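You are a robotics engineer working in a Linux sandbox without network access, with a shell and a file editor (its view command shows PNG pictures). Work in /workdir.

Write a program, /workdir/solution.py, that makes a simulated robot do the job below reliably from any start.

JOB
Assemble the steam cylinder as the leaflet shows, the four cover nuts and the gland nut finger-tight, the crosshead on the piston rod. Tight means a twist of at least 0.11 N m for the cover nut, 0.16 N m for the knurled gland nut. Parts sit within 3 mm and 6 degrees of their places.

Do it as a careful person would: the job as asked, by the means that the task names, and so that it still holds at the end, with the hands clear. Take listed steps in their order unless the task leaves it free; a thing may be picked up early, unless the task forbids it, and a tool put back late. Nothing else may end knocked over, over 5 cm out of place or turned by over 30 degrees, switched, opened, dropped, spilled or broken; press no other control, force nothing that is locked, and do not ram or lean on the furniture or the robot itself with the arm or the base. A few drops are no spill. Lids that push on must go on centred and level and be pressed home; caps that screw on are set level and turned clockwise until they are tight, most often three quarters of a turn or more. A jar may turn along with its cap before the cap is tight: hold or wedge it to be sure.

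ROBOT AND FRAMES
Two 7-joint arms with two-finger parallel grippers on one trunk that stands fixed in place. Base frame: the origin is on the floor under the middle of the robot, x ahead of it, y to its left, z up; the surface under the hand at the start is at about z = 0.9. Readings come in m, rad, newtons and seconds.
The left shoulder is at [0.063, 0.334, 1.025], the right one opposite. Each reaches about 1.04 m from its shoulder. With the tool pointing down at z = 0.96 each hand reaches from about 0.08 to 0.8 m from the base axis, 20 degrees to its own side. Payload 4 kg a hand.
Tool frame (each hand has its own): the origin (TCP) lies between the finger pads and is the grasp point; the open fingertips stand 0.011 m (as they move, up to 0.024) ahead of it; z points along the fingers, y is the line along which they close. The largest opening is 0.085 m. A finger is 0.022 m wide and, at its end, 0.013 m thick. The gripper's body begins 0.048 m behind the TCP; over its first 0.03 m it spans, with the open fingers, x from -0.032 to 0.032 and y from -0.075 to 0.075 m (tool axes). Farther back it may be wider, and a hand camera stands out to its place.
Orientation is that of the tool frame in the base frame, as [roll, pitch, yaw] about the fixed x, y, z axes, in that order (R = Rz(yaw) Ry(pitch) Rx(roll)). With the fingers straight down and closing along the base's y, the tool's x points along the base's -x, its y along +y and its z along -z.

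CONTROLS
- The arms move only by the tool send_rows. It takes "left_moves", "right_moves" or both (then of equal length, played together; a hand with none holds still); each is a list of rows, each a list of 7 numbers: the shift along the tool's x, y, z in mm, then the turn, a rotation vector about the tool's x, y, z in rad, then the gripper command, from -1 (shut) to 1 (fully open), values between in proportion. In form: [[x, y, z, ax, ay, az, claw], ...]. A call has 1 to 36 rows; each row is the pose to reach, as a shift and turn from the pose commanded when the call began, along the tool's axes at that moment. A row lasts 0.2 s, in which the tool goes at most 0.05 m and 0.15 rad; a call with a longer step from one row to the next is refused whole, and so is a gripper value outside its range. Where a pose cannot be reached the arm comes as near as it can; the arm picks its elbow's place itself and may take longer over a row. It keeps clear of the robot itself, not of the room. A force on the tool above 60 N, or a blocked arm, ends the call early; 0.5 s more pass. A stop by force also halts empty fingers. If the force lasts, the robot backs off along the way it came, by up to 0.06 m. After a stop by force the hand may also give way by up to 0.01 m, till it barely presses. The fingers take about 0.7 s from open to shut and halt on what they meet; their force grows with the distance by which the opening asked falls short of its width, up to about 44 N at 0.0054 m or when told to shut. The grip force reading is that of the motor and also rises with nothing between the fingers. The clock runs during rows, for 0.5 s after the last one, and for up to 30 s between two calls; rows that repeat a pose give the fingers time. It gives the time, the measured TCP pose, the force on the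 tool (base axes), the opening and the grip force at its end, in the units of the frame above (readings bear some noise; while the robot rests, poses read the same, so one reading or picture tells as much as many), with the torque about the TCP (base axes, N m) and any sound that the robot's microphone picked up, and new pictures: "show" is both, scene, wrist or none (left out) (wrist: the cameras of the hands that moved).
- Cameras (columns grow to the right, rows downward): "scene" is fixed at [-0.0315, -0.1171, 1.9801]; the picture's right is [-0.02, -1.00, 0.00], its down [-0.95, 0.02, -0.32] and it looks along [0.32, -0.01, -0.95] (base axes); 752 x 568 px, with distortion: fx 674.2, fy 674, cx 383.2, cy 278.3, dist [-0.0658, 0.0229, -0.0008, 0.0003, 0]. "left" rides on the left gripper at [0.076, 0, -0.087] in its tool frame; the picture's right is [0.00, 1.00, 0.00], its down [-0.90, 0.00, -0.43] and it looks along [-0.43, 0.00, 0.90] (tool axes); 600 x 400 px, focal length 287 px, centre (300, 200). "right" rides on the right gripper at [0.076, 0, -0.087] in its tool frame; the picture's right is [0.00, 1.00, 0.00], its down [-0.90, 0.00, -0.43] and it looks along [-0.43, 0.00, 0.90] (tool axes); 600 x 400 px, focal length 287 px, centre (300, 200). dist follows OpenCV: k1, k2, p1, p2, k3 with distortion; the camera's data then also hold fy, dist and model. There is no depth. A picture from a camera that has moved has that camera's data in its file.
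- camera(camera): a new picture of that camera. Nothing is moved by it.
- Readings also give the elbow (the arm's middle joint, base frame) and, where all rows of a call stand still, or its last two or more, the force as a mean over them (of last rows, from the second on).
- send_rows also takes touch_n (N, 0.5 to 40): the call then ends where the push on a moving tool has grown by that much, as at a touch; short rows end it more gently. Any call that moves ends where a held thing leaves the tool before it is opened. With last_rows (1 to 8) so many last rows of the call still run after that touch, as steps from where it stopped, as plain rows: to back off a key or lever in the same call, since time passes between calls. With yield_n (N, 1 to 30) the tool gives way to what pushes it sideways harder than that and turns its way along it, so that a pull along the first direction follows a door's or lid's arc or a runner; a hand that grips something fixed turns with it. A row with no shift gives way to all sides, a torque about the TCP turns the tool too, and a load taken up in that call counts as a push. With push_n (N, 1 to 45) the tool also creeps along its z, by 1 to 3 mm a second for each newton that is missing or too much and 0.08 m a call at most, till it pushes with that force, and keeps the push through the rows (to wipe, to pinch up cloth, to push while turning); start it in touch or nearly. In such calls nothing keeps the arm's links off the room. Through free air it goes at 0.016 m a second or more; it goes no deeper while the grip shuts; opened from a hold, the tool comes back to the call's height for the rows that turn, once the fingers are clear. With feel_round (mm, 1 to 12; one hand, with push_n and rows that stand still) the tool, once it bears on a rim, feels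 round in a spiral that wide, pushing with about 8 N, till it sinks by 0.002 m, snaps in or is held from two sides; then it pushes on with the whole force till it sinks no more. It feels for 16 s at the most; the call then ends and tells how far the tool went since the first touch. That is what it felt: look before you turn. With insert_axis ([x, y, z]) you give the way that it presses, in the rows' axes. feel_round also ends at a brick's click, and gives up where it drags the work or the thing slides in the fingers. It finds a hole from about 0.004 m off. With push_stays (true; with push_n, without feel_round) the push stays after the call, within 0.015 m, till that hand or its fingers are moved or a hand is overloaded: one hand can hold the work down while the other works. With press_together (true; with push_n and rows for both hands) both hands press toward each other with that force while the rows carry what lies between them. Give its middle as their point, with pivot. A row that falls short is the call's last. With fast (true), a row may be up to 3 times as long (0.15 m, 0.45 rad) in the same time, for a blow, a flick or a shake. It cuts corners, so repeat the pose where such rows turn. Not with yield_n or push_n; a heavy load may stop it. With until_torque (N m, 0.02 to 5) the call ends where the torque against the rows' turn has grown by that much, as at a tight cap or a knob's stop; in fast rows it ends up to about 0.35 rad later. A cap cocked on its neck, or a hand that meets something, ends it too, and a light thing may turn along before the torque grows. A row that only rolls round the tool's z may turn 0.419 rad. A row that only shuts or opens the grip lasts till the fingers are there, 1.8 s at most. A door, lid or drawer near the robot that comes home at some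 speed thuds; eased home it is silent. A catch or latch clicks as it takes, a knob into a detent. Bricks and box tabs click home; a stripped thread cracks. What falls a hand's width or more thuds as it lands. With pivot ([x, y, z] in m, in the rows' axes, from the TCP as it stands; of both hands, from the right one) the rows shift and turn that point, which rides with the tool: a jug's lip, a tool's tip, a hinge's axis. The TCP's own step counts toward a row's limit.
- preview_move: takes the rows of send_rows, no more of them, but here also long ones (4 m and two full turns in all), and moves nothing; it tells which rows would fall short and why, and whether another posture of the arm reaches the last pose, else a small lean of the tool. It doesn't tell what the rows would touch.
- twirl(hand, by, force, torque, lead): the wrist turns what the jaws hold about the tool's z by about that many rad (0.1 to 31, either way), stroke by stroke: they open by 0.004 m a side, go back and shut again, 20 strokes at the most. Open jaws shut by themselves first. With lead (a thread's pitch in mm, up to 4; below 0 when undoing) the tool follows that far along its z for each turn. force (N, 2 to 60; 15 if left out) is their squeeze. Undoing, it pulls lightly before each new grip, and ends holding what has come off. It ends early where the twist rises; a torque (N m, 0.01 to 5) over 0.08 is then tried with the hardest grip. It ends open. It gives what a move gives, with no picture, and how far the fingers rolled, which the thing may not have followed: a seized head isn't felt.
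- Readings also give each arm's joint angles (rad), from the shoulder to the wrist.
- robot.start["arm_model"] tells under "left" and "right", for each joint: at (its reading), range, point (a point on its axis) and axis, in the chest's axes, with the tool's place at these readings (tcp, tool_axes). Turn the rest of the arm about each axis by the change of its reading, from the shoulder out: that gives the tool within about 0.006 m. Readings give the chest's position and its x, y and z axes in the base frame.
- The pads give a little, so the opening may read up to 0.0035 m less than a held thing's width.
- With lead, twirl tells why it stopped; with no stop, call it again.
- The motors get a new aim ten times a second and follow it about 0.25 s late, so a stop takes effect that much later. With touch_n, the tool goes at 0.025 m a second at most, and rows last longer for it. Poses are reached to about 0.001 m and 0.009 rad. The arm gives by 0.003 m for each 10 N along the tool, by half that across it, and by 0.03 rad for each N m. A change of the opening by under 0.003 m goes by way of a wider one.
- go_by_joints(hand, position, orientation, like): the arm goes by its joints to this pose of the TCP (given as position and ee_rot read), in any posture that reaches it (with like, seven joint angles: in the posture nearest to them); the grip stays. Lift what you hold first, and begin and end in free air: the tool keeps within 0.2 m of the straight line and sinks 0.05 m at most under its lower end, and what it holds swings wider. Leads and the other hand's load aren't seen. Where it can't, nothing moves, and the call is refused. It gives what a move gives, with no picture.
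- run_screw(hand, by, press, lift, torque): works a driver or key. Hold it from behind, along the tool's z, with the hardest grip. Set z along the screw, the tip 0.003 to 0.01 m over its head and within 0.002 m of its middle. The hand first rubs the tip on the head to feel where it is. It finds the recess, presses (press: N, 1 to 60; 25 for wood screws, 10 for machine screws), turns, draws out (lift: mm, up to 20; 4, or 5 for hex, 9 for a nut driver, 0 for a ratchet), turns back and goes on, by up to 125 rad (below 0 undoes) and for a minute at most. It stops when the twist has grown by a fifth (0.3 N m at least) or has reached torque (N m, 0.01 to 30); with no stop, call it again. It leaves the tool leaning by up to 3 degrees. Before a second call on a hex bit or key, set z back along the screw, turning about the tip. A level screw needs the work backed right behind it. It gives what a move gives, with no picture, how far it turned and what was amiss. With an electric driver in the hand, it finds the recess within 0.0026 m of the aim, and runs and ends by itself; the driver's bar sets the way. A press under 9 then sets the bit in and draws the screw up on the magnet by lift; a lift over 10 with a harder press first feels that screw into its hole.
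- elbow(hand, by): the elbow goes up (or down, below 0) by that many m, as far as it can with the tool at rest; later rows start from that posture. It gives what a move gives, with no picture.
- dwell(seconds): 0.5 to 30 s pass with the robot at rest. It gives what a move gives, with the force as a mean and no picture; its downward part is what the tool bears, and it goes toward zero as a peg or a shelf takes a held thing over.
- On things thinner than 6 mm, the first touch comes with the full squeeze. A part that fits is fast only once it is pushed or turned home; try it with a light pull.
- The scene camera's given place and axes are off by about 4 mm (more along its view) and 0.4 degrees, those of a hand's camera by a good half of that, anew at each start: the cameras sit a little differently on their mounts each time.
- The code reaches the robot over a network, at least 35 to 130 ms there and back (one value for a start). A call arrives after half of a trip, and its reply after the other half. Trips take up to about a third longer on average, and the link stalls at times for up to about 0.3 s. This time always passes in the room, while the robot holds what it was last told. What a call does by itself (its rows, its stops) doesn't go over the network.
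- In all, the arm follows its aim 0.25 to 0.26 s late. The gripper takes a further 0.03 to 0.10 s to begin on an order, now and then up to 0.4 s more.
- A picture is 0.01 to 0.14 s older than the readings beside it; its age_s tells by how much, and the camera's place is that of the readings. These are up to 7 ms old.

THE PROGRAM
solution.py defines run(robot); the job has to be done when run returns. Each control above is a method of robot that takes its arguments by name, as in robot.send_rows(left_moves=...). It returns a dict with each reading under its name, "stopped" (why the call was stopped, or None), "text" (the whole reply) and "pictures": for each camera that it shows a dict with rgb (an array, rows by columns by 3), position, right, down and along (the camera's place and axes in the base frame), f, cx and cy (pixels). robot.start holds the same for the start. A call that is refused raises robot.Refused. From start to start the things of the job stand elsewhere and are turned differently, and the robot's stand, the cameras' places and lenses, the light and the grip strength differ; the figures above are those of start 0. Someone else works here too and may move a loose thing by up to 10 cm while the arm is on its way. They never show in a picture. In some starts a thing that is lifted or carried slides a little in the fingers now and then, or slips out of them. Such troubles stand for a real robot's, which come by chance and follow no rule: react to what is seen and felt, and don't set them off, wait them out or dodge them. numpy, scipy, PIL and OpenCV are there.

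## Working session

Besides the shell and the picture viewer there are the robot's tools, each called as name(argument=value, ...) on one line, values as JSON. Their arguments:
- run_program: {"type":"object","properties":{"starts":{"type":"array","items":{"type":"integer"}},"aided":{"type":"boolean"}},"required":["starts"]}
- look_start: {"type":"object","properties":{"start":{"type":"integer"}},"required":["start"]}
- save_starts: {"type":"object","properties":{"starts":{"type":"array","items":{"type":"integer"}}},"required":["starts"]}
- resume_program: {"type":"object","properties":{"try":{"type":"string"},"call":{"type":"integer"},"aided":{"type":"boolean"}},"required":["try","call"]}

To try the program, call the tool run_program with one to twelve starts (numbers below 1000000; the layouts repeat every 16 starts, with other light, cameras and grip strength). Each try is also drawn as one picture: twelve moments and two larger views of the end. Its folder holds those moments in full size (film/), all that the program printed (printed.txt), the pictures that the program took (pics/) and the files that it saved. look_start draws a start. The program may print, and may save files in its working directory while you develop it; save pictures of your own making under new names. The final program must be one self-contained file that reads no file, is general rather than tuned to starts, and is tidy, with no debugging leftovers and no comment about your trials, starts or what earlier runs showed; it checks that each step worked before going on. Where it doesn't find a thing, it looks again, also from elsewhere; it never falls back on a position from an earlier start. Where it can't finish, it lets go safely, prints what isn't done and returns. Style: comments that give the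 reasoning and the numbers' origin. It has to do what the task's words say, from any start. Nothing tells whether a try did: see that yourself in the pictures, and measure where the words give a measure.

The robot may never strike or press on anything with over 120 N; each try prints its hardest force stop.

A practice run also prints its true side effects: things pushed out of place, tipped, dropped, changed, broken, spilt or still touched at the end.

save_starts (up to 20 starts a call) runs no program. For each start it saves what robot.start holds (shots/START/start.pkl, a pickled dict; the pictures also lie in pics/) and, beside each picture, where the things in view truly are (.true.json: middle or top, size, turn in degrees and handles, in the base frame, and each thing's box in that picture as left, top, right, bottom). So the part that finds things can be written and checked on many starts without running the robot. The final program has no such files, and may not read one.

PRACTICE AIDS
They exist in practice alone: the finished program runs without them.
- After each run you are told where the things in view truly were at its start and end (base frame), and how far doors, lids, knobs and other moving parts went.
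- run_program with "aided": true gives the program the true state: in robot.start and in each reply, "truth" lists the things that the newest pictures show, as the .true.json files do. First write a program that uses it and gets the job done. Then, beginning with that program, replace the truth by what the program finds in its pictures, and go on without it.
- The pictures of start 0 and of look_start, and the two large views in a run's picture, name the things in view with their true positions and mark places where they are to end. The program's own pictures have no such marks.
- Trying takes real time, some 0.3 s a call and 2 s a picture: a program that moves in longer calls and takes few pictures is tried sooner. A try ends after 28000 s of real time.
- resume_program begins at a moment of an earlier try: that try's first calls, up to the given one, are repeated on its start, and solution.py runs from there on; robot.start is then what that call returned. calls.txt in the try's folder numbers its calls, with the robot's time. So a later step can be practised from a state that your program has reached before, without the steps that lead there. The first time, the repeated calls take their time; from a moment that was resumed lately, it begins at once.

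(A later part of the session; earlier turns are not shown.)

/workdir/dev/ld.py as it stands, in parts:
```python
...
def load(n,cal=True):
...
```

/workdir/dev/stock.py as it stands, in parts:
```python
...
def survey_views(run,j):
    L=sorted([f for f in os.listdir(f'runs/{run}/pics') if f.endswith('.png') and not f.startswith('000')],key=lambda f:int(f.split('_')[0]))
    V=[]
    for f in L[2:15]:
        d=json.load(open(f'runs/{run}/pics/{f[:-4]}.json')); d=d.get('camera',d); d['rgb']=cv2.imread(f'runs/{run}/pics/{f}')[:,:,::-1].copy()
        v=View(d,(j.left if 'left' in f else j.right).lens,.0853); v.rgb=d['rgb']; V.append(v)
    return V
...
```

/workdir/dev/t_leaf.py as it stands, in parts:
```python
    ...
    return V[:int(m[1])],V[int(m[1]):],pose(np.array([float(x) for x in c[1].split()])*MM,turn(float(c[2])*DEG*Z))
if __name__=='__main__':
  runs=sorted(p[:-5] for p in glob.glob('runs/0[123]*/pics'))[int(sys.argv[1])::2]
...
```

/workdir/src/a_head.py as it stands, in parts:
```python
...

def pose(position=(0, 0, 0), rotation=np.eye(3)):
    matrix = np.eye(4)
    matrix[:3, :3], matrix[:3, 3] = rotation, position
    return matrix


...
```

run_program(starts=[300,301,302,303,304,305,306,307,308,309,310,311], aided=false)

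```text
start 300: the program ran to its end; ended at 1297 s after 796 calls; force stops 0; side effects: none; picture: runs/045_start300/film.png
truly, at the start (base frame, m): piston with rod middle [0.608, 0.169, 0.972], turned 16.0 degrees; copper gasket middle [0.361, 0.36, 0.915], turned -90.0 degrees; back cover middle [0.551, 0.463, 0.922], turned 144.0 degrees; neck bush middle [0.402, -0.243, 0.904], turned 4.0 degrees; packing ring middle [0.308, 0.188, 0.904], turned -95.0 degrees; packing ring middle [0.392, 0.085, 0.904], turned -106.0 degrees; crosshead middle [0.413, -0.311, 0.927], turned -110.0 degrees; cover nut middle [0.339, -0.343, 0.904], turned 50.0 degrees; cover nut middle [0.518, 0.141, 0.914], turned -173.0 degrees; cover nut middle [0.333, 0.136, 0.904], turned 122.0 degrees; cover nut middle [0.62, 0.102, 0.904], turned 84.0 degrees; knurled gland nut middle [0.33, -0.24, 0.908], turned 39.0 degrees; cylinder leaflet middle [0.552, -0.18, 1.033], turned -90.0 degrees; second fitting bench drawer middle [0.468, -0.123, 0.777], slid to 0.0 (shut 0.0, open 0.445)
truly, at the end (base frame, m): copper gasket middle [0.456, 0.18, 1.001], turned -90.0 degrees; back cover middle [0.455, 0.18, 1.02], turned 90.0 degrees; crosshead middle [0.455, 0.18, 1.078], turned -90.0 degrees; cover nut middle [0.491, 0.145, 1.017], turned -155.0 degrees; cover nut middle [0.421, 0.145, 1.017], turned 178.0 degrees; cover nut middle [0.491, 0.215, 1.017], turned 0.0 degrees; cover nut middle [0.421, 0.215, 1.017], turned -36.0 degrees; knurled gland nut middle [0.455, 0.18, 1.041], turned 178.0 degrees; vice jaw middle [0.261, 0.62, 0.97], slid to 0.0 (shut 0.0, open 0.08); vice screw bar middle [0.186, 0.62, 0.946], turned to 0.0 degrees (shut 0.0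, open 200.0); chip brush middle [0.436, -0.56, 0.908], turned 5.0 degrees; safety goggles middle [0.386, -0.82, 0.937], turned -80.0 degrees
truly, parts that move: second fitting bench drawer slides from 0 (shut) to 445 (open) mm: 0 at the start, 0 to 0 on the way, 0 at the end; vice jaw slides from 0 (shut) to 80 (open) mm: 0 at the start, 0 to 0 on the way, 0 at the end; left fitting bench drawer slides from 0 (shut) to 445 (open) mm: 0 at the start, 0 to 0 on the way, 0 at the end; vice screw bar turns from 0 (shut) to 200 (open) degrees: 0 at the start, 0 to 0 on the way, 0 at the end
done: finding the things
done: gasket
done: piston
done: room round the cylinder
done: back cover
done: cover nut 1
done: cover nut 2
done: cover nut 3
done: cover nut 4
done: neck bush
done: packing ring 1
done: packing ring 2
done: gland nut
done: crosshead

start 301: the program ran to its end; ended at 1799 s after 947 calls; force stops 0; side effects: none; picture: runs/045_start301/film.png
truly, at the start (base frame, m): piston with rod middle [0.544, 0.007, 0.972], turned 99.0 degrees; copper gasket middle [0.311, 0.21, 0.915], turned -90.0 degrees; back cover middle [0.52, 0.341, 0.922], turned -129.0 degrees; neck bush middle [0.525, 0.103, 0.904], turned 15.0 degrees; packing ring middle [0.294, 0.079, 0.904], turned 85.0 degrees; packing ring middle [0.267, -0.033, 0.904], turned -32.0 degrees; crosshead middle [0.312, -0.447, 0.927], turned 14.0 degrees; cover nut middle [0.468, -0.051, 0.909], turned -70.0 degrees; cover nut middle [0.441, 0.097, 0.914], turned -92.0 degrees; cover nut middle [0.309, -0.236, 0.912], turned 14.0 degrees; cover nut middle [0.313, -0.323, 0.912], turned 91.0 degrees; knurled gland nut middle [0.318, -0.378, 0.908], turned 6.0 degrees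; cylinder leaflet middle [0.502, -0.33, 1.033], turned -90.0 degrees; rubber stamp middle [0.686, -0.27, 0.939], turned -90.0 degrees; second fitting bench drawer middle [0.417, -0.273, 0.777], slid to 0.0 (shut 0.0, open 0.445)
truly, at the end (base frame, m): copper gasket middle [0.405, 0.029, 1.001], turned -90.0 degrees; back cover middle [0.406, 0.029, 1.02], turned -180.0 degrees; crosshead middle [0.406, 0.03, 1.078], turned 90.0 degrees; cover nut middle [0.441, -0.005, 1.017], turned -33.0 degrees; cover nut middle [0.441, 0.065, 1.017], turned 59.0 degrees; cover nut middle [0.371, -0.005, 1.017], turned -62.0 degrees; cover nut middle [0.371, 0.065, 1.017], turned -94.0 degrees; knurled gland nut middle [0.406, 0.029, 1.041], turned 66.0 degrees; vice jaw middle [0.211, 0.47, 0.97], slid to 0.0 (shut 0.0, open 0.08); vice screw bar middle [0.136, 0.47, 0.946], turned to 0.0 degrees (shut 0.0, open 200.0); chip brush middle [0.386, -0.71, 0.908], turned 5.0 degrees; cylinder leaflet middle [0.502, -0.33, 1.033], turned -90.0 degrees
truly, parts that move: second fitting bench drawer slides from 0 (shut) to 445 (open) mm: 0 at the start, 0 to 0 on the way, 0 at the end; vice jaw slides from 0 (shut) to 80 (open) mm: 0 at the start, 0 to 0 on the way, 0 at the end; vice screw bar turns from 0 (shut) to 200 (open) degrees: 0 at the start, 0 to 0 on the way, 0 at the end; left fitting bench drawer slides from 0 (shut) to 445 (open) mm: 0 at the start, 0 to 0 on the way, 0 at the end
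done: finding the things
done: gasket
done: piston
done: room round the cylinder
done: back cover
done: cover nut 1
done: cover nut 2
done: cover nut 3
looking over the whole bench for a cover nut
trying again: the left arm was stopped on its way: stopped in row 11 (left hand): the held thing left the tool; the commanded pose is now the measured one
done: cover nut 4
done: neck bush
done: packing ring 1
done: packing ring 2
trying again: the gland nut has slipped out of the fingers
done: gland nut
done: crosshead

start 302: the program ran to its end; ended at 1370 s after 791 calls; force stops 0; side effects: none; picture: runs/045_start302/film.png
truly, at the start (base frame, m): piston with rod middle [0.581, 0.305, 0.972], turned 60.0 degrees; copper gasket middle [0.361, 0.36, 0.915], turned -90.0 degrees; back cover middle [0.54, 0.499, 0.922], turned -167.0 degrees; neck bush middle [0.345, -0.111, 0.912], turned 2.0 degrees; packing ring middle [0.405, -0.059, 0.912], turned -72.0 degrees; packing ring middle [0.399, 0.089, 0.904], turned 4.0 degrees; crosshead middle [0.598, 0.088, 0.927], turned -86.0 degrees; cover nut middle [0.311, 0.24, 0.904], turned 74.0 degrees; cover nut middle [0.359, 0.161, 0.904], turned 2.0 degrees; cover nut middle [0.342, 0.107, 0.904], turned 139.0 degrees; cover nut middle [0.362, -0.042, 0.912], turned -52.0 degrees; knurled gland nut middle [0.367, -0.259, 0.908], turned -2.0 degrees; cylinder leaflet middle [0.543, -0.173, 1.033], turned -90.0 degrees; second fitting bench drawer middle [0.468, -0.123, 0.777], slid to 0.0 (shut 0.0, open 0.445); ink pad middle [0.736, 0.01, 0.908], turned -90.0 degrees
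truly, at the end (base frame, m): copper gasket middle [0.456, 0.18, 1.001], turned -90.0 degrees; back cover middle [0.457, 0.18, 1.02], turned 90.0 degrees; crosshead middle [0.456, 0.18, 1.078], turned -90.0 degrees; cover nut middle [0.421, 0.145, 1.017], turned 61.0 degrees; cover nut middle [0.421, 0.215, 1.017], turned -94.0 degrees; cover nut middle [0.491, 0.215, 1.017], turned -123.0 degrees; cover nut middle [0.491, 0.145, 1.017], turned -94.0 degrees; knurled gland nut middle [0.457, 0.18, 1.041], turned -122.0 degrees; vice jaw middle [0.261, 0.62, 0.97], slid to 0.0 (shut 0.0, open 0.08); vice screw bar middle [0.186, 0.62, 0.946], turned to 0.0 degrees (shut 0.0, open 200.0); chip brush middle [0.436, -0.56, 0.908], turned 5.0 degrees; safety goggles middle [0.386, -0.82, 0.937], turned -80.0 degrees
truly, parts that move: second fitting bench drawer slides from 0 (shut) to 445 (open) mm: 0 at the start, 0 to 0 on the way, 0 at the end; vice jaw slides from 0 (shut) to 80 (open) mm: 0 at the start, 0 to 0 on the way, 0 at the end; left fitting bench drawer slides from 0 (shut) to 445 (open) mm: 0 at the start, 0 to 0 on the way, 0 at the end; vice screw bar turns from 0 (shut) to 200 (open) degrees: 0 at the start, 0 to 0 on the way, 0 at the end
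done: finding the things
done: gasket
done: piston
trying again: the cover nut is not where it was
done: room round the cylinder
done: back cover
done: cover nut 1
done: cover nut 2
done: cover nut 3
done: cover nut 4
done: neck bush
done: packing ring 1
done: packing ring 2
done: gland nut
trying again: the hand met something on its way to the crosshead
done: crosshead

start 303: the program ran to its end; ended at 1477 s after 842 calls; force stops 0; side effects: none; picture: runs/045_start303/film.png
truly, at the start (base frame, m): piston with rod middle [0.381, 0.333, 0.972], turned 175.0 degrees; copper gasket middle [0.361, 0.21, 0.915], turned -90.0 degrees; back cover middle [0.529, 0.262, 0.922], turned -135.0 degrees; neck bush middle [0.484, -0.073, 0.904], turned -145.0 degrees; packing ring middle [0.346, 0.052, 0.904], turned -38.0 degrees; packing ring middle [0.608, -0.067, 0.904], turned -101.0 degrees; crosshead middle [0.379, -0.364, 0.913], turned 11.0 degrees; cover nut middle [0.621, 0.065, 0.904], turned 134.0 degrees; cover nut middle [0.393, -0.415, 0.904], turned -37.0 degrees; cover nut middle [0.299, -0.032, 0.904], turned -176.0 degrees; cover nut middle [0.339, -0.03, 0.904], turned -55.0 degrees; knurled gland nut middle [0.315, -0.46, 0.908], turned 149.0 degrees; cylinder leaflet middle [0.552, -0.33, 1.033], turned -90.0 degrees; vice jaw middle [0.261, 0.47, 0.97], slid to 0.0 (shut 0.0, open 0.08); vice screw bar middle [0.186, 0.47, 0.946], turned to 0.0 degrees (shut 0.0, open 200.0); second fitting bench drawer middle [0.467, -0.273, 0.777], slid to 0.0 (shut 0.0, open 0.445)
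truly, at the end (base frame, m): back cover middle [0.456, 0.029, 1.02], turned 180.0 degrees; crosshead middle [0.456, 0.029, 1.078], turned 90.0 degrees; cover nut middle [0.421, 0.065, 1.017], turned 28.0 degrees; cover nut middle [0.491, -0.005, 1.017], turned 29.0 degrees; cover nut middle [0.421, -0.005, 1.017], turned -118.0 degrees; cover nut middle [0.491, 0.065, 1.017], turned -179.0 degrees; knurled gland nut middle [0.456, 0.029, 1.041], turned -123.0 degrees; vice jaw middle [0.261, 0.47, 0.97], slid to 0.0 (shut 0.0, open 0.08); vice screw bar middle [0.186, 0.47, 0.946], turned to 0.0 degrees (shut 0.0, open 200.0); chip brush middle [0.436, -0.71, 0.908], turned 5.0 degrees
truly, parts that move: vice jaw slides from 0 (shut) to 80 (open) mm: 0 at the start, 0 to 0 on the way, 0 at the end; vice screw bar turns from 0 (shut) to 200 (open) degrees: 0 at the start, 0 to 0 on the way, 0 at the end; second fitting bench drawer slides from 0 (shut) to 445 (open) mm: 0 at the start, 0 to 0 on the way, 0 at the end; left fitting bench drawer slides from 0 (shut) to 445 (open) mm: 0 at the start, 0 to 0 on the way, 0 at the end
done: finding the things
done: gasket
done: piston
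done: room round the cylinder
done: back cover
done: cover nut 1
done: cover nut 2
done: cover nut 3
done: cover nut 4
done: neck bush
done: packing ring 1
done: packing ring 2
done: gland nut
done: crosshead

start 304: the program ran to its end; ended at 1434 s after 860 calls; force stops 0; side effects: none; picture: runs/045_start304/film.png
truly, at the start (base frame, m): piston with rod middle [0.52, -0.01, 0.972], turned 79.0 degrees; copper gasket middle [0.308, 0.263, 0.915], turned -93.0 degrees; back cover middle [0.509, 0.263, 0.922], turned 39.0 degrees; neck bush middle [0.303, -0.117, 0.912], turned 125.0 degrees; packing ring middle [0.529, 0.057, 0.904], turned 37.0 degrees; packing ring middle [0.423, 0.0, 0.911], turned 14.0 degrees; crosshead middle [0.36, -0.299, 0.927], turned -66.0 degrees; cover nut middle [0.287, -0.216, 0.912], turned -142.0 degrees; cover nut middle [0.276, -0.452, 0.904], turned 173.0 degrees; cover nut middle [0.269, 0.114, 0.904], turned 29.0 degrees; knurled gland nut middle [0.335, -0.395, 0.908], turned 69.0 degrees; cylinder leaflet middle [0.502, -0.28, 1.033], turned -90.0 degrees; job card middle [0.686, 0.08, 0.9], turned -84.0 degrees; ink pad middle [0.686, -0.09, 0.908], turned -90.0 degrees; chip brush middle [0.386, -0.66, 0.908], turned 5.0 degrees; ear defenders middle [0.846, 0.06, 1.318], turned 90.0 degrees
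truly, at the end (base frame, m): copper gasket middle [0.406, 0.08, 1.001], turned -90.0 degrees; back cover middle [0.406, 0.079, 1.02], turned 0.0 degrees; crosshead middle [0.406, 0.079, 1.078], turned 90.0 degrees; cover nut middle [0.441, 0.115, 1.017], turned 58.0 degrees; cover nut middle [0.371, 0.115, 1.017], turned 145.0 degrees; cover nut middle [0.441, 0.045, 1.017], turned -95.0 degrees; cover nut middle [0.371, 0.045, 1.017], turned 179.0 degrees; knurled gland nut middle [0.406, 0.079, 1.041], turned -75.0 degrees; vice jaw middle [0.211, 0.52, 0.97], slid to 0.0 (shut 0.0, open 0.08); vice screw bar middle [0.136, 0.52, 0.946], turned to 0.0 degrees (shut 0.0, open 200.0); chip brush middle [0.386, -0.66, 0.908], turned 5.0 degrees
truly, parts that move: vice jaw slides from 0 (shut) to 80 (open) mm: 0 at the start, 0 to 0 on the way, 0 at the end; vice screw bar turns from 0 (shut) to 200 (open) degrees: 0 at the start, 0 to 0 on the way, 0 at the end; second fitting bench drawer slides from 0 (shut) to 445 (open) mm: 0 at the start, 0 to 0 on the way, 0 at the end; left fitting bench drawer slides from 0 (shut) to 445 (open) mm: 0 at the start, 0 to 0 on the way, 0 at the end
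done: finding the things
done: gasket
done: piston
trying again: the fingers shut to 0 mm on the packing ring
done: room round the cylinder
done: back cover
done: cover nut 1
done: cover nut 2
done: cover nut 3
done: cover nut 4
done: neck bush
done: packing ring 1
done: packing ring 2
done: gland nut
done: crosshead

start 305: the program ran to its end; ended at 1460 s after 873 calls; force stops 0; side effects: none; picture: runs/045_start305/film.png
truly, at the start (base frame, m): piston with rod middle [0.539, 0.337, 0.972], turned -7.0 degrees; copper gasket middle [0.261, 0.41, 0.915], turned -90.0 degrees; back cover middle [0.472, 0.562, 0.922], turned -148.0 degrees; neck bush middle [0.372, 0.127, 0.904], turned 166.0 degrees; packing ring middle [0.491, 0.151, 0.904], turned -44.0 degrees; packing ring middle [0.481, 0.203, 0.904], turned 169.0 degrees; crosshead middle [0.222, -0.3, 0.927], turned 2.0 degrees; cover nut middle [0.326, -0.01, 0.904], turned 100.0 degrees; cover nut middle [0.307, 0.045, 0.912], turned -120.0 degrees; cover nut middle [0.242, 0.235, 0.904], turned -115.0 degrees; cover nut middle [0.268, -0.081, 0.912], turned 121.0 degrees; knurled gland nut middle [0.221, -0.201, 0.908], turned 147.0 degrees; cylinder leaflet middle [0.452, -0.13, 1.033], turned -90.0 degrees; rubber stamp middle [0.636, -0.07, 0.939], turned -90.0 degrees; ink pad middle [0.636, 0.06, 0.908], turned -90.0 degrees; vice jaw middle [0.161, 0.67, 0.97], slid to 0.0 (shut 0.0, open 0.08)
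truly, at the end (base frame, m): copper gasket middle [0.356, 0.23, 1.001], turned 180.0 degrees; back cover middle [0.355, 0.231, 1.02], turned 180.0 degrees; crosshead middle [0.355, 0.23, 1.078], turned 90.0 degrees; cover nut middle [0.321, 0.265, 1.017], turned -95.0 degrees; cover nut middle [0.321, 0.195, 1.017], turned -59.0 degrees; cover nut middle [0.391, 0.265, 1.017], turned -64.0 degrees; cover nut middle [0.391, 0.195, 1.017], turned 147.0 degrees; knurled gland nut middle [0.355, 0.231, 1.041], turned -76.0 degrees; vice jaw middle [0.161, 0.67, 0.97], slid to 0.0 (shut 0.0, open 0.08); chip brush middle [0.336, -0.51, 0.908], turned 5.0 degrees; safety goggles middle [0.286, -0.77, 0.937], turned -80.0 degrees
truly, parts that move: vice jaw slides from 0 (shut) to 80 (open) mm: 0 at the start, 0 to 0 on the way, 0 at the end; bench grinder wheels turns from 0 (shut) to 180 (open) degrees: 0 at the start, 0 to 0 on the way, 0 at the end; second fitting bench drawer slides from 0 (shut) to 445 (open) mm: 0 at the start, 0 to 0 on the way, 0 at the end; vice screw bar turns from 0 (shut) to 200 (open) degrees: 0 at the start, 0 to 0 on the way, 0 at the end
done: finding the things
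done: gasket
done: piston
done: room round the cylinder
done: back cover
trying again: the fingers shut to 0 mm on the cover nut
done: cover nut 1
done: cover nut 2
done: cover nut 3
done: cover nut 4
trying again: the left arm was stopped on its way: stopped in row 10 (left hand): the held thing left the tool; the commanded pose is now the measured one
done: neck bush
done: packing ring 1
done: packing ring 2
done: gland nut
trying again: the crosshead has slipped out of the fingers
done: crosshead

start 306: the program ran to its end; ended at 1785 s after 946 calls; force stops 0; side effects: none; picture: runs/045_start306/film.png
truly, at the start (base frame, m): piston with rod middle [0.489, 0.339, 0.972], turned -61.0 degrees; copper gasket middle [0.261, 0.41, 0.915], turned -90.0 degrees; back cover middle [0.472, 0.594, 0.922], turned -6.0 degrees; neck bush middle [0.305, -0.206, 0.904], turned -103.0 degrees; packing ring middle [0.209, 0.218, 0.904], turned 24.0 degrees; packing ring middle [0.321, -0.151, 0.904], turned 133.0 degrees; crosshead middle [0.338, 0.048, 0.926], turned -1.0 degrees; cover nut middle [0.207, 0.138, 0.904], turned 96.0 degrees; cover nut middle [0.264, -0.083, 0.912], turned 154.0 degrees; cover nut middle [0.369, 0.149, 0.909], turned -84.0 degrees; knurled gland nut middle [0.251, -0.181, 0.908], turned -94.0 degrees; cylinder leaflet middle [0.456, -0.132, 1.033], turned -91.0 degrees; pipe wrench middle [0.803, -0.07, 1.241], turned -161.0 degrees; ink pad middle [0.636, 0.06, 0.908], turned -90.0 degrees; ear defenders middle [0.796, 0.21, 1.318], turned 90.0 degrees; second fitting bench drawer middle [0.368, -0.073, 0.777], slid to 0.0 (shut 0.0, open 0.445)
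truly, at the end (base frame, m): copper gasket middle [0.355, 0.23, 1.001], turned 180.0 degrees; back cover middle [0.356, 0.229, 1.02], turned -90.0 degrees; crosshead middle [0.357, 0.229, 1.078], turned -90.0 degrees; cover nut middle [0.391, 0.265, 1.017], turned 178.0 degrees; cover nut middle [0.391, 0.195, 1.017], turned -94.0 degrees; cover nut middle [0.321, 0.265, 1.017], turned 86.0 degrees; knurled gland nut middle [0.356, 0.229, 1.041], turned 61.0 degrees; vice jaw middle [0.161, 0.67, 0.97], slid to 0.0 (shut 0.0, open 0.08); chip brush middle [0.336, -0.51, 0.908], turned 5.0 degrees; safety goggles middle [0.286, -0.77, 0.937], turned -80.0 degrees; bench grinder wheels middle [0.536, -0.77, 1.025], turned to 0.0 degrees (shut 0.0, open 180.0)
truly, parts that move: second fitting bench drawer slides from 0 (shut) to 445 (open) mm: 0 at the start, 0 to 0 on the way, 0 at the end; bench grinder wheels turns from 0 (shut) to 180 (open) degrees: 0 at the start, 0 to 0 on the way, 0 at the end; vice jaw slides from 0 (shut) to 80 (open) mm: 0 at the start, 0 to 0 on the way, 0 at the end; left fitting bench drawer slides from 0 (shut) to 445 (open) mm: 0 at the start, 0 to 0 on the way, 0 at the end; vice screw bar turns from 0 (shut) to 200 (open) degrees: 0 at the start, 0 to 0 on the way, 0 at the end
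done: finding the things
done: gasket
done: piston
done: room round the cylinder
done: back cover
done: cover nut 1
done: cover nut 2
done: cover nut 3
looking over the whole bench for a cover nut
looking over the whole bench for a cover nut
looking over the whole bench for a cover nut
done: cover nut 4
done: neck bush
done: packing ring 1
done: packing ring 2
done: gland nut
trying again: the crosshead has slipped out of the fingers
done: crosshead

start 307: the program ran to its end; ended at 1239 s after 760 calls; force stops 0; side effects: none; picture: runs/045_start307/film.png
truly, at the start (base frame, m): piston with rod middle [0.654, 0.279, 0.972], turned 107.0 degrees; copper gasket middle [0.411, 0.36, 0.915], turned -90.0 degrees; back cover middle [0.52, 0.538, 0.922], turned 75.0 degrees; neck bush middle [0.39, 0.126, 0.904], turned 162.0 degrees; packing ring middle [0.386, 0.213, 0.904], turned -58.0 degrees; packing ring middle [0.39, 0.01, 0.912], turned -38.0 degrees; crosshead middle [0.36, -0.236, 0.927], turned -153.0 degrees; cover nut middle [0.403, -0.079, 0.912], turned -176.0 degrees; cover nut middle [0.599, 0.073, 0.904], turned -40.0 degrees; cover nut middle [0.476, -0.125, 0.904], turned 2.0 degrees; cover nut middle [0.501, 0.07, 0.904], turned -126.0 degrees; knurled gland nut middle [0.424, -0.198, 0.908], turned -90.0 degrees; cylinder leaflet middle [0.602, -0.18, 1.033], turned -90.0 degrees
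truly, at the end (base frame, m): copper gasket middle [0.506, 0.179, 1.001], turned -90.0 degrees; back cover middle [0.505, 0.18, 1.02], turned 0.0 degrees; crosshead middle [0.505, 0.18, 1.078], turned -90.0 degrees; cover nut middle [0.471, 0.215, 1.017], turned 145.0 degrees; cover nut middle [0.471, 0.145, 1.017], turned -1.0 degrees; cover nut middle [0.541, 0.145, 1.017], turned -154.0 degrees; cover nut middle [0.541, 0.215, 1.017], turned -65.0 degrees; knurled gland nut middle [0.505, 0.18, 1.041], turned 126.0 degrees; vice jaw middle [0.311, 0.62, 0.97], slid to 0.0 (shut 0.0, open 0.08); vice screw bar middle [0.236, 0.62, 0.946], turned to 0.0 degrees (shut 0.0, open 200.0); chip brush middle [0.486, -0.56, 0.908], turned 5.0 degrees; safety goggles middle [0.436, -0.82, 0.937], turned -80.0 degrees
truly, parts that move: vice jaw slides from 0 (shut) to 80 (open) mm: 0 at the start, 0 to 0 on the way, 0 at the end; second fitting bench drawer slides from 0 (shut) to 445 (open) mm: 0 at the start, 0 to 0 on the way, 0 at the end; left fitting bench drawer slides from 0 (shut) to 445 (open) mm: 0 at the start, 0 to 0 on the way, 0 at the end; vice screw bar turns from 0 (shut) to 200 (open) degrees: 0 at the start, 0 to 0 on the way, 0 at the end
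done: finding the things
done: gasket
done: piston
done: room round the cylinder
done: back cover
done: cover nut 1
done: cover nut 2
done: cover nut 3
done: cover nut 4
done: neck bush
done: packing ring 1
done: packing ring 2
done: gland nut
done: crosshead

start 308: the program ran to its end; ended at 1386 s after 793 calls; force stops 0; side effects: none; picture: runs/045_start308/film.png
truly, at the start (base frame, m): piston with rod middle [0.581, 0.219, 0.972], turned -134.0 degrees; copper gasket middle [0.311, 0.31, 0.915], turned -90.0 degrees; back cover middle [0.495, 0.417, 0.922], turned 144.0 degrees; neck bush middle [0.411, 0.262, 0.904], turned -63.0 degrees; packing ring middle [0.428, 0.02, 0.904], turned -156.0 degrees; packing ring middle [0.34, -0.291, 0.904], turned -12.0 degrees; crosshead middle [0.349, -0.22, 0.935], turned 61.0 degrees; cover nut middle [0.496, 0.235, 0.904], turned -168.0 degrees; cover nut middle [0.533, 0.107, 0.904], turned 172.0 degrees; cover nut middle [0.374, -0.149, 0.904], turned -129.0 degrees; cover nut middle [0.25, 0.03, 0.904], turned 10.0 degrees; knurled gland nut middle [0.279, -0.329, 0.908], turned 87.0 degrees; cylinder leaflet middle [0.502, -0.23, 1.033], turned -90.0 degrees; ink pad middle [0.686, -0.04, 0.908], turned -90.0 degrees
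truly, at the end (base frame, m): copper gasket middle [0.406, 0.13, 1.001], turned -90.0 degrees; back cover middle [0.406, 0.129, 1.02], turned 90.0 degrees; crosshead middle [0.406, 0.129, 1.078], turned 90.0 degrees; cover nut middle [0.371, 0.095, 1.017], turned -179.0 degrees; cover nut middle [0.441, 0.165, 1.017], turned -59.0 degrees; cover nut middle [0.441, 0.095, 1.017], turned 89.0 degrees; cover nut middle [0.371, 0.165, 1.017], turned -92.0 degrees; knurled gland nut middle [0.406, 0.129, 1.041], turned 180.0 degrees; vice jaw middle [0.211, 0.57, 0.97], slid to 0.0 (shut 0.0, open 0.08); chip brush middle [0.386, -0.61, 0.908], turned 5.0 degrees; safety goggles middle [0.336, -0.87, 0.937], turned -80.0 degrees
truly, parts that move: vice jaw slides from 0 (shut) to 80 (open) mm: 0 at the start, 0 to 0 on the way, 0 at the end; vice screw bar turns from 0 (shut) to 200 (open) degrees: 0 at the start, 0 to 0 on the way, 0 at the end; left fitting bench drawer slides from 0 (shut) to 445 (open) mm: 0 at the start, 0 to 0 on the way, 0 at the end
done: finding the things
done: gasket
done: piston
done: room round the cylinder
done: back cover
done: cover nut 1
done: cover nut 2
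done: cover nut 3
done: cover nut 4
done: neck bush
done: packing ring 1
trying again: the packing ring has slipped out of the fingers
done: packing ring 2
done: gland nut
done: crosshead

start 309: the program ran to its end; ended at 1527 s after 889 calls; force stops 0; side effects: none; picture: runs/045_start309/film.png
truly, at the start (base frame, m): piston with rod middle [0.642, 0.25, 0.972], turned -154.0 degrees; copper gasket middle [0.347, 0.258, 0.915], turned -92.0 degrees; back cover middle [0.54, 0.383, 0.922], turned 81.0 degrees; neck bush middle [0.311, 0.139, 0.904], turned -127.0 degrees; packing ring middle [0.606, 0.02, 0.904], turned 138.0 degrees; packing ring middle [0.414, -0.316, 0.904], turned -171.0 degrees; crosshead middle [0.396, -0.258, 0.935], turned 37.0 degrees; cover nut middle [0.425, -0.155, 0.904], turned 111.0 degrees; cover nut middle [0.389, 0.147, 0.914], turned -33.0 degrees; cover nut middle [0.342, -0.175, 0.912], turned 24.0 degrees; cover nut middle [0.389, -0.419, 0.904], turned -169.0 degrees; knurled gland nut middle [0.318, -0.333, 0.908], turned 143.0 degrees; cylinder leaflet middle [0.552, -0.28, 1.033], turned -90.0 degrees; second fitting bench drawer middle [0.467, -0.223, 0.777], slid to 0.0 (shut 0.0, open 0.445); vice jaw middle [0.261, 0.52, 0.97], slid to 0.0 (shut 0.0, open 0.08)
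truly, at the end (base frame, m): copper gasket middle [0.456, 0.08, 1.001], turned -90.0 degrees; back cover middle [0.457, 0.08, 1.02], turned 0.0 degrees; crosshead middle [0.457, 0.081, 1.078], turned 90.0 degrees; cover nut middle [0.421, 0.045, 1.017], turned -63.0 degrees; cover nut middle [0.491, 0.115, 1.017], turned 117.0 degrees; cover nut middle [0.421, 0.115, 1.017], turned -37.0 degrees; cover nut middle [0.491, 0.045, 1.017], turned 147.0 degrees; knurled gland nut middle [0.457, 0.08, 1.041], turned 88.0 degrees; vice jaw middle [0.261, 0.52, 0.97], slid to 0.0 (shut 0.0, open 0.08); vice screw bar middle [0.186, 0.52, 0.946], turned to 0.0 degrees (shut 0.0, open 200.0); chip brush middle [0.436, -0.66, 0.908], turned 5.0 degrees
truly, parts that move: second fitting bench drawer slides from 0 (shut) to 445 (open) mm: 0 at the start, 0 to 0 on the way, 0 at the end; vice jaw slides from 0 (shut) to 80 (open) mm: 0 at the start, 0 to 0 on the way, 0 at the end; vice screw bar turns from 0 (shut) to 200 (open) degrees: 0 at the start, 0 to 0 on the way, 0 at the end
done: finding the things
done: gasket
done: piston
done: room round the cylinder
done: back cover
done: cover nut 1
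done: cover nut 2
done: cover nut 3
trying again: the cover nut is not where it was
done: cover nut 4
done: neck bush
done: packing ring 1
done: packing ring 2
done: gland nut
done: crosshead

start 310: the program ran to its end; ended at 1565 s after 867 calls; force stops 0; side effects: none; picture: runs/045_start310/film.png
truly, at the start (base frame, m): piston with rod middle [0.469, 0.219, 0.972], turned 120.0 degrees; copper gasket middle [0.261, 0.31, 0.915], turned -90.0 degrees; back cover middle [0.474, 0.381, 0.922], turned -13.0 degrees; neck bush middle [0.204, 0.058, 0.904], turned 138.0 degrees; packing ring middle [0.297, -0.317, 0.904], turned 102.0 degrees; crosshead middle [0.303, -0.248, 0.927], turned 86.0 degrees; cover nut middle [0.245, -0.164, 0.912], turned 145.0 degrees; cover nut middle [0.353, 0.056, 0.914], turned -125.0 degrees; knurled gland nut middle [0.204, -0.288, 0.908], turned 102.0 degrees; cylinder leaflet middle [0.452, -0.23, 1.033], turned -90.0 degrees; ink pad middle [0.636, -0.04, 0.908], turned -90.0 degrees; rubber stamp middle [0.636, -0.17, 0.939], turned -90.0 degrees; pipe wrench middle [0.803, -0.17, 1.241], turned -161.0 degrees; job card middle [0.636, 0.13, 0.9], turned -84.0 degrees; ear defenders middle [0.796, 0.11, 1.318], turned 90.0 degrees; steel parts dish middle [0.676, 0.3, 0.921], turned -90.0 degrees
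truly, at the end (base frame, m): copper gasket middle [0.356, 0.129, 1.001], turned -90.0 degrees; back cover middle [0.356, 0.13, 1.02], turned -90.0 degrees; crosshead middle [0.356, 0.13, 1.078], turned 90.0 degrees; cover nut middle [0.321, 0.165, 1.017], turned 87.0 degrees; cover nut middle [0.321, 0.095, 1.017], turned -1.0 degrees; cover nut middle [0.391, 0.095, 1.017], turned 146.0 degrees; knurled gland nut middle [0.356, 0.13, 1.041], turned 7.0 degrees; vice jaw middle [0.161, 0.57, 0.97], slid to 0.0 (shut 0.0, open 0.08); vice screw bar middle [0.086, 0.57, 0.946], turned to 0.0 degrees (shut 0.0, open 200.0); chip brush middle [0.336, -0.61, 0.908], turned 5.0 degrees; safety goggles middle [0.286, -0.87, 0.937], turned -80.0 degrees
truly, parts that move: left fitting bench drawer slides from 0 (shut) to 445 (open) mm: 0 at the start, 0 to 0 on the way, 0 at the end; vice jaw slides from 0 (shut) to 80 (open) mm: 0 at the start, 0 to 0 on the way, 0 at the end; second fitting bench drawer slides from 0 (shut) to 445 (open) mm: 0 at the start, 0 to 0 on the way, 0 at the end; vice screw bar turns from 0 (shut) to 200 (open) degrees: 0 at the start, 0 to 0 on the way, 0 at the end
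done: finding the things
done: gasket
done: piston
done: room round the cylinder
done: back cover
done: cover nut 1
done: cover nut 2
done: cover nut 3
trying again: the cover nut is not where it was
done: cover nut 4
done: neck bush
done: packing ring 1
done: packing ring 2
done: gland nut
trying again: the crosshead is not where it was
done: crosshead

start 311: the program ran to its end; ended at 1377 s after 809 calls; force stops 0; side effects: none; picture: runs/045_start311/film.png
truly, at the start (base frame, m): piston with rod middle [0.533, 0.244, 0.972], turned -40.0 degrees; copper gasket middle [0.302, 0.358, 0.915], turned -86.0 degrees; back cover middle [0.478, 0.39, 0.922], turned 5.0 degrees; neck bush middle [0.43, 0.107, 0.914], turned -158.0 degrees; packing ring middle [0.259, 0.223, 0.904], turned -67.0 degrees; packing ring middle [0.359, -0.035, 0.912], turned -162.0 degrees; crosshead middle [0.334, -0.144, 0.935], turned -90.0 degrees; cover nut middle [0.272, 0.169, 0.904], turned -138.0 degrees; cover nut middle [0.381, 0.072, 0.904], turned -116.0 degrees; cover nut middle [0.304, -0.045, 0.912], turned -105.0 degrees; cover nut middle [0.287, -0.005, 0.912], turned -120.0 degrees; knurled gland nut middle [0.305, -0.311, 0.908], turned -164.0 degrees; cylinder leaflet middle [0.502, -0.18, 1.033], turned -90.0 degrees; second fitting bench drawer middle [0.418, -0.123, 0.777], slid to 0.0 (shut 0.0, open 0.445); rubber stamp middle [0.686, -0.12, 0.939], turned -90.0 degrees; job card middle [0.686, 0.18, 0.9], turned -84.0 degrees
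truly, at the end (base frame, m): copper gasket middle [0.406, 0.18, 1.001], turned -90.0 degrees; back cover middle [0.405, 0.181, 1.02], turned 0.0 degrees; crosshead middle [0.406, 0.18, 1.078], turned -90.0 degrees; cover nut middle [0.441, 0.215, 1.017], turned 118.0 degrees; cover nut middle [0.371, 0.145, 1.017], turned -119.0 degrees; cover nut middle [0.441, 0.145, 1.017], turned -94.0 degrees; cover nut middle [0.371, 0.215, 1.017], turned 148.0 degrees; knurled gland nut middle [0.405, 0.181, 1.041], turned -12.0 degrees; vice jaw middle [0.211, 0.62, 0.97], slid to 0.0 (shut 0.0, open 0.08); vice screw bar middle [0.136, 0.62, 0.946], turned to 0.0 degrees (shut 0.0, open 200.0); chip brush middle [0.386, -0.56, 0.908], turned 5.0 degrees; safety goggles middle [0.336, -0.82, 0.937], turned -80.0 degrees
truly, parts that move: second fitting bench drawer slides from 0 (shut) to 445 (open) mm: 0 at the start, 0 to 0 on the way, 0 at the end; left fitting bench drawer slides from 0 (shut) to 445 (open) mm: 0 at the start, 0 to 0 on the way, 0 at the end; vice jaw slides from 0 (shut) to 80 (open) mm: 0 at the start, 0 to 0 on the way, 0 at the end; vice screw bar turns from 0 (shut) to 200 (open) degrees: 0 at the start, 0 to 0 on the way, 0 at the end
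done: finding the things
done: gasket
done: piston
done: room round the cylinder
done: back cover
done: cover nut 1
done: cover nut 2
done: cover nut 3
done: cover nut 4
done: neck bush
done: packing ring 1
done: packing ring 2
done: gland nut
trying again: the crosshead is not where it was
done: crosshead
```

View /workdir/runs/045_start306/film.png

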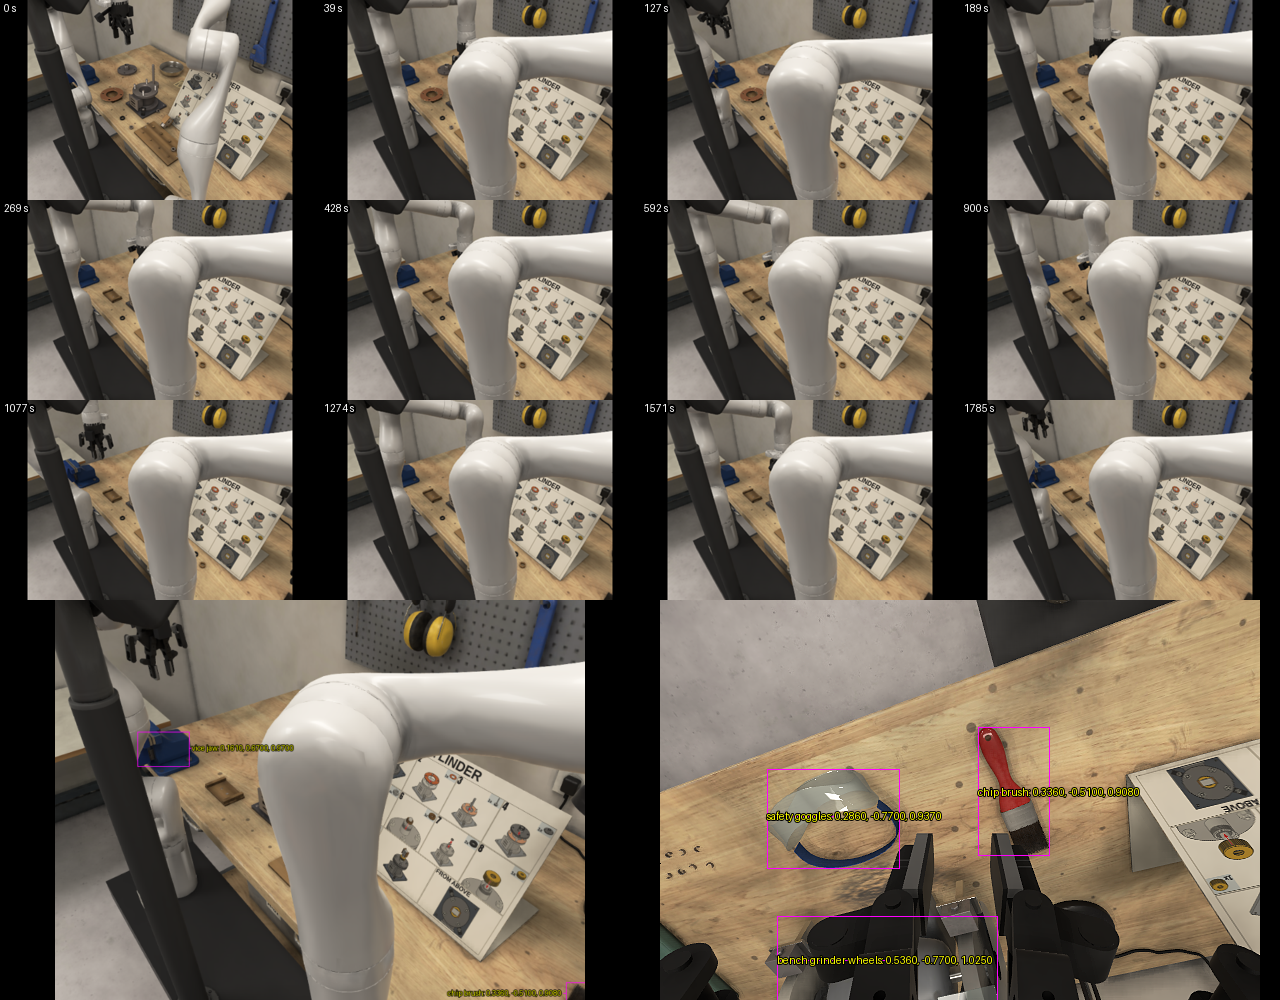

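```bash
cd /workdir && cp solution.py dev/sol_045.py && cp -r src dev/src_045 && cat dev/t_pics.py; ls runs/045_start306/film runs/045_start306/pics | tr '\n' ' ' | cut -c1-1500
```

```text
import sys,os,cv2,numpy as np
# usage: t_pics.py run pic1,pic2,.. [x0 y0 x1 y1 scale cols]
run=sys.argv[1]; L=sorted([f for f in os.listdir(f'runs/{run}/pics') if f.endswith('.png') and not f.startswith('000')],key=lambda f:int(f.split('_')[0]))
a=[float(x) for x in sys.argv[3:]] or [0,0,600,400,1,2]
x0,y0,x1,y1=map(int,a[:4]); sc=a[4]; cols=int(a[5])
ims=[]
for k in sys.argv[2].split(','):
    f=L[int(k)-1]; im=cv2.imread(f'runs/{run}/pics/{f}')[y0:y1,x0:x1]; im=cv2.resize(im,None,fx=sc,fy=sc,interpolation=cv2.INTER_CUBIC if sc>1 else cv2.INTER_AREA)
    cv2.putText(im,f'{k} {f}',(2,14),0,0.5,(0,0,255),1); ims.append(im)
while len(ims)%cols: ims.append(ims[0]*0)
cv2.imwrite('v/m.png',np.vstack([np.hstack(ims[i:i+cols]) for i in range(0,len(ims),cols)])); print(len(L))
runs/045_start306/film: 00_0s.png 01_39s.png 02_127s.png 03_189s.png 04_269s.png 05_428s.png 06_592s.png 07_900s.png 08_1077s.png 09_1274s.png 10_1571s.png 11_1785s.png  runs/045_start306/pics: 000_left.json 000_left.png 000_right.json 000_right.png 000_scene.json 000_scene.png 008_left.json 008_left.png 010_right.json 010_right.png 013_left.json 013_left.png 015_right.json 015_right.png 022_left.json 022_left.png 025_left.json 025_left.png 030_left.json 030_left.png 033_left.json 033_left.png 035_left.json 035_left.png 038_left.json 038_left.png 040_left.json 040_left.png 043_left.json 043_left.png 051_right.json 051_right.png 055_right.json 055_right.png 057_right.json 057_right.png 064_right.json 064_right.png 066_right.json 066_right.png 072_left.json 072_left.png 075_left.json 075_left.png 079_left.json 079_left.png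 083_left.json 083_left.png 096_left.json 096_left.png 098_left.json 098_left.png 1000_left.json 1000_left.png 1002_left.json 1002_left.png 100_left.json 100_left.png 103_left.json 103_left.png 107_left.json 107_left.png 110_left.json 110_left.png 120_left.json 120_left.png 122_left.json 122_left.png 125_left.json 125_left.png 127_left.json 127_left.png 131_left.json 131_left.png 135_left.json 135_left.png 147_left.json 147_left.png 149_left.json 149_left.png 152_left.json 152_left.png 155_left.json 155_left.png 160_left.json 160_left.png 165_left.json 165_left.png 275_left.json 275_left.png 277_left.json 277_left.png 281_left.json 281_left.png 286_left.json 2
```

```bash
cd /workdir && cat > dev/t_end.py <<'EOF'
import sys,os,cv2,numpy as np
# last two wrist pictures of each run
ims=[]
for run in sys.argv[1:]:
    L=sorted([f for f in os.listdir(f'runs/{run}/pics') if f.endswith('.png') and not f.startswith('000')],key=lambda f:int(f.split('_')[0]))
    for f in L[-2:]:
        im=cv2.imread(f'runs/{run}/pics/{f}')[100:310,195:405]; im=cv2.resize(im,None,fx=1.25,fy=1.25,interpolation=cv2.INTER_CUBIC)
        cv2.putText(im,run[-3:],(2,14),0,0.5,(0,0,255),1); ims.append(im)
cols=6
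while len(ims)%cols: ims.append(ims[0]*0)
cv2.imwrite('v/m.png',np.vstack([np.hstack(ims[i:i+cols]) for i in range(0,len(ims),cols)]))
EOF
python3 dev/t_end.py $(ls runs | grep ^045)
```

```text
(no output)
```

View /workdir/v/m.png

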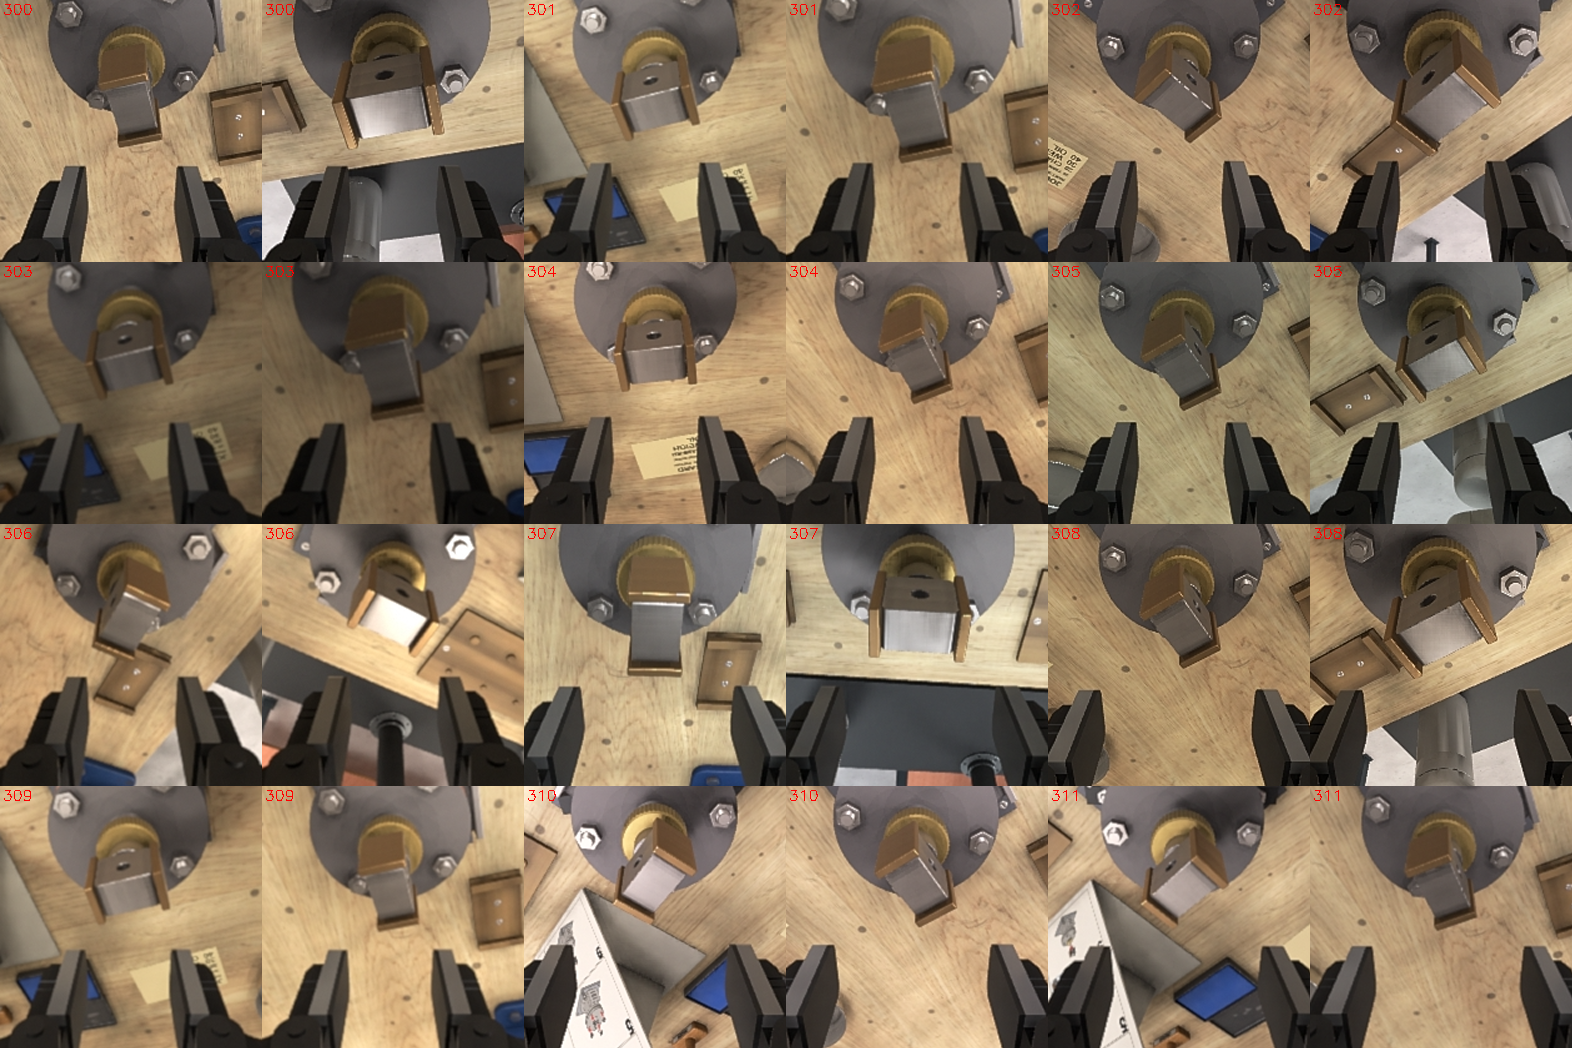

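```bash
cd /workdir && cat > dev/t_cyl.py <<'EOF'
import sys,os,cv2,json,re,numpy as np
# usage: t_cyl.py run cx cy n : the last n wrist pictures that show the whole cover from >=0.15 m, cropped round it
def crops(run,c,n,half=75,size=300):
    L=sorted([f for f in os.listdir(f'runs/{run}/pics') if f.endswith('.png') and not f.startswith('000')],key=lambda f:int(f.split('_')[0]))
    out=[]
    for f in L[::-1]:
        j=json.load(open(f'runs/{run}/pics/{f[:-4]}.json')); d=np.array(c)-j['position']
        z=d@j['along']
        if z<0.15: continue
        u=j['f']*(d@j['right'])/z+j['cx']; v=j['f']*(d@j['down'])/z+j['cy']; h=j['f']*half/1000/z
        if h<u<600-h and h*0.8<v<240:
            im=cv2.imread(f'runs/{run}/pics/{f}'); M=np.array([[size/2/h,0,-(u-h)*size/2/h],[0,size/2/h,-(v-h)*size/2/h]])
            im=cv2.warpAffine(im,M,(size,size),flags=cv2.INTER_CUBIC); cv2.putText(im,run[-3:]+' '+f[:-4],(2,14),0,0.5,(0,0,255),1); out.append(im)
            if len(out)==n: break
    return (out[::-1]+[np.zeros((size,size,3),np.uint8)]*n)[:n]
if __name__=='__main__':
    rows=[np.hstack(crops(a.split(':')[0],[*map(float,a.split(':')[1:]),1.02],5)) for a in sys.argv[1:]]
    cv2.imwrite('v/m.png',np.vstack(rows))
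EOF
python3 dev/t_cyl.py 045_start306:0.356:0.23 045_start310:0.356:0.13 045_start303:0.456:0.03
```

```text
(no output)
```

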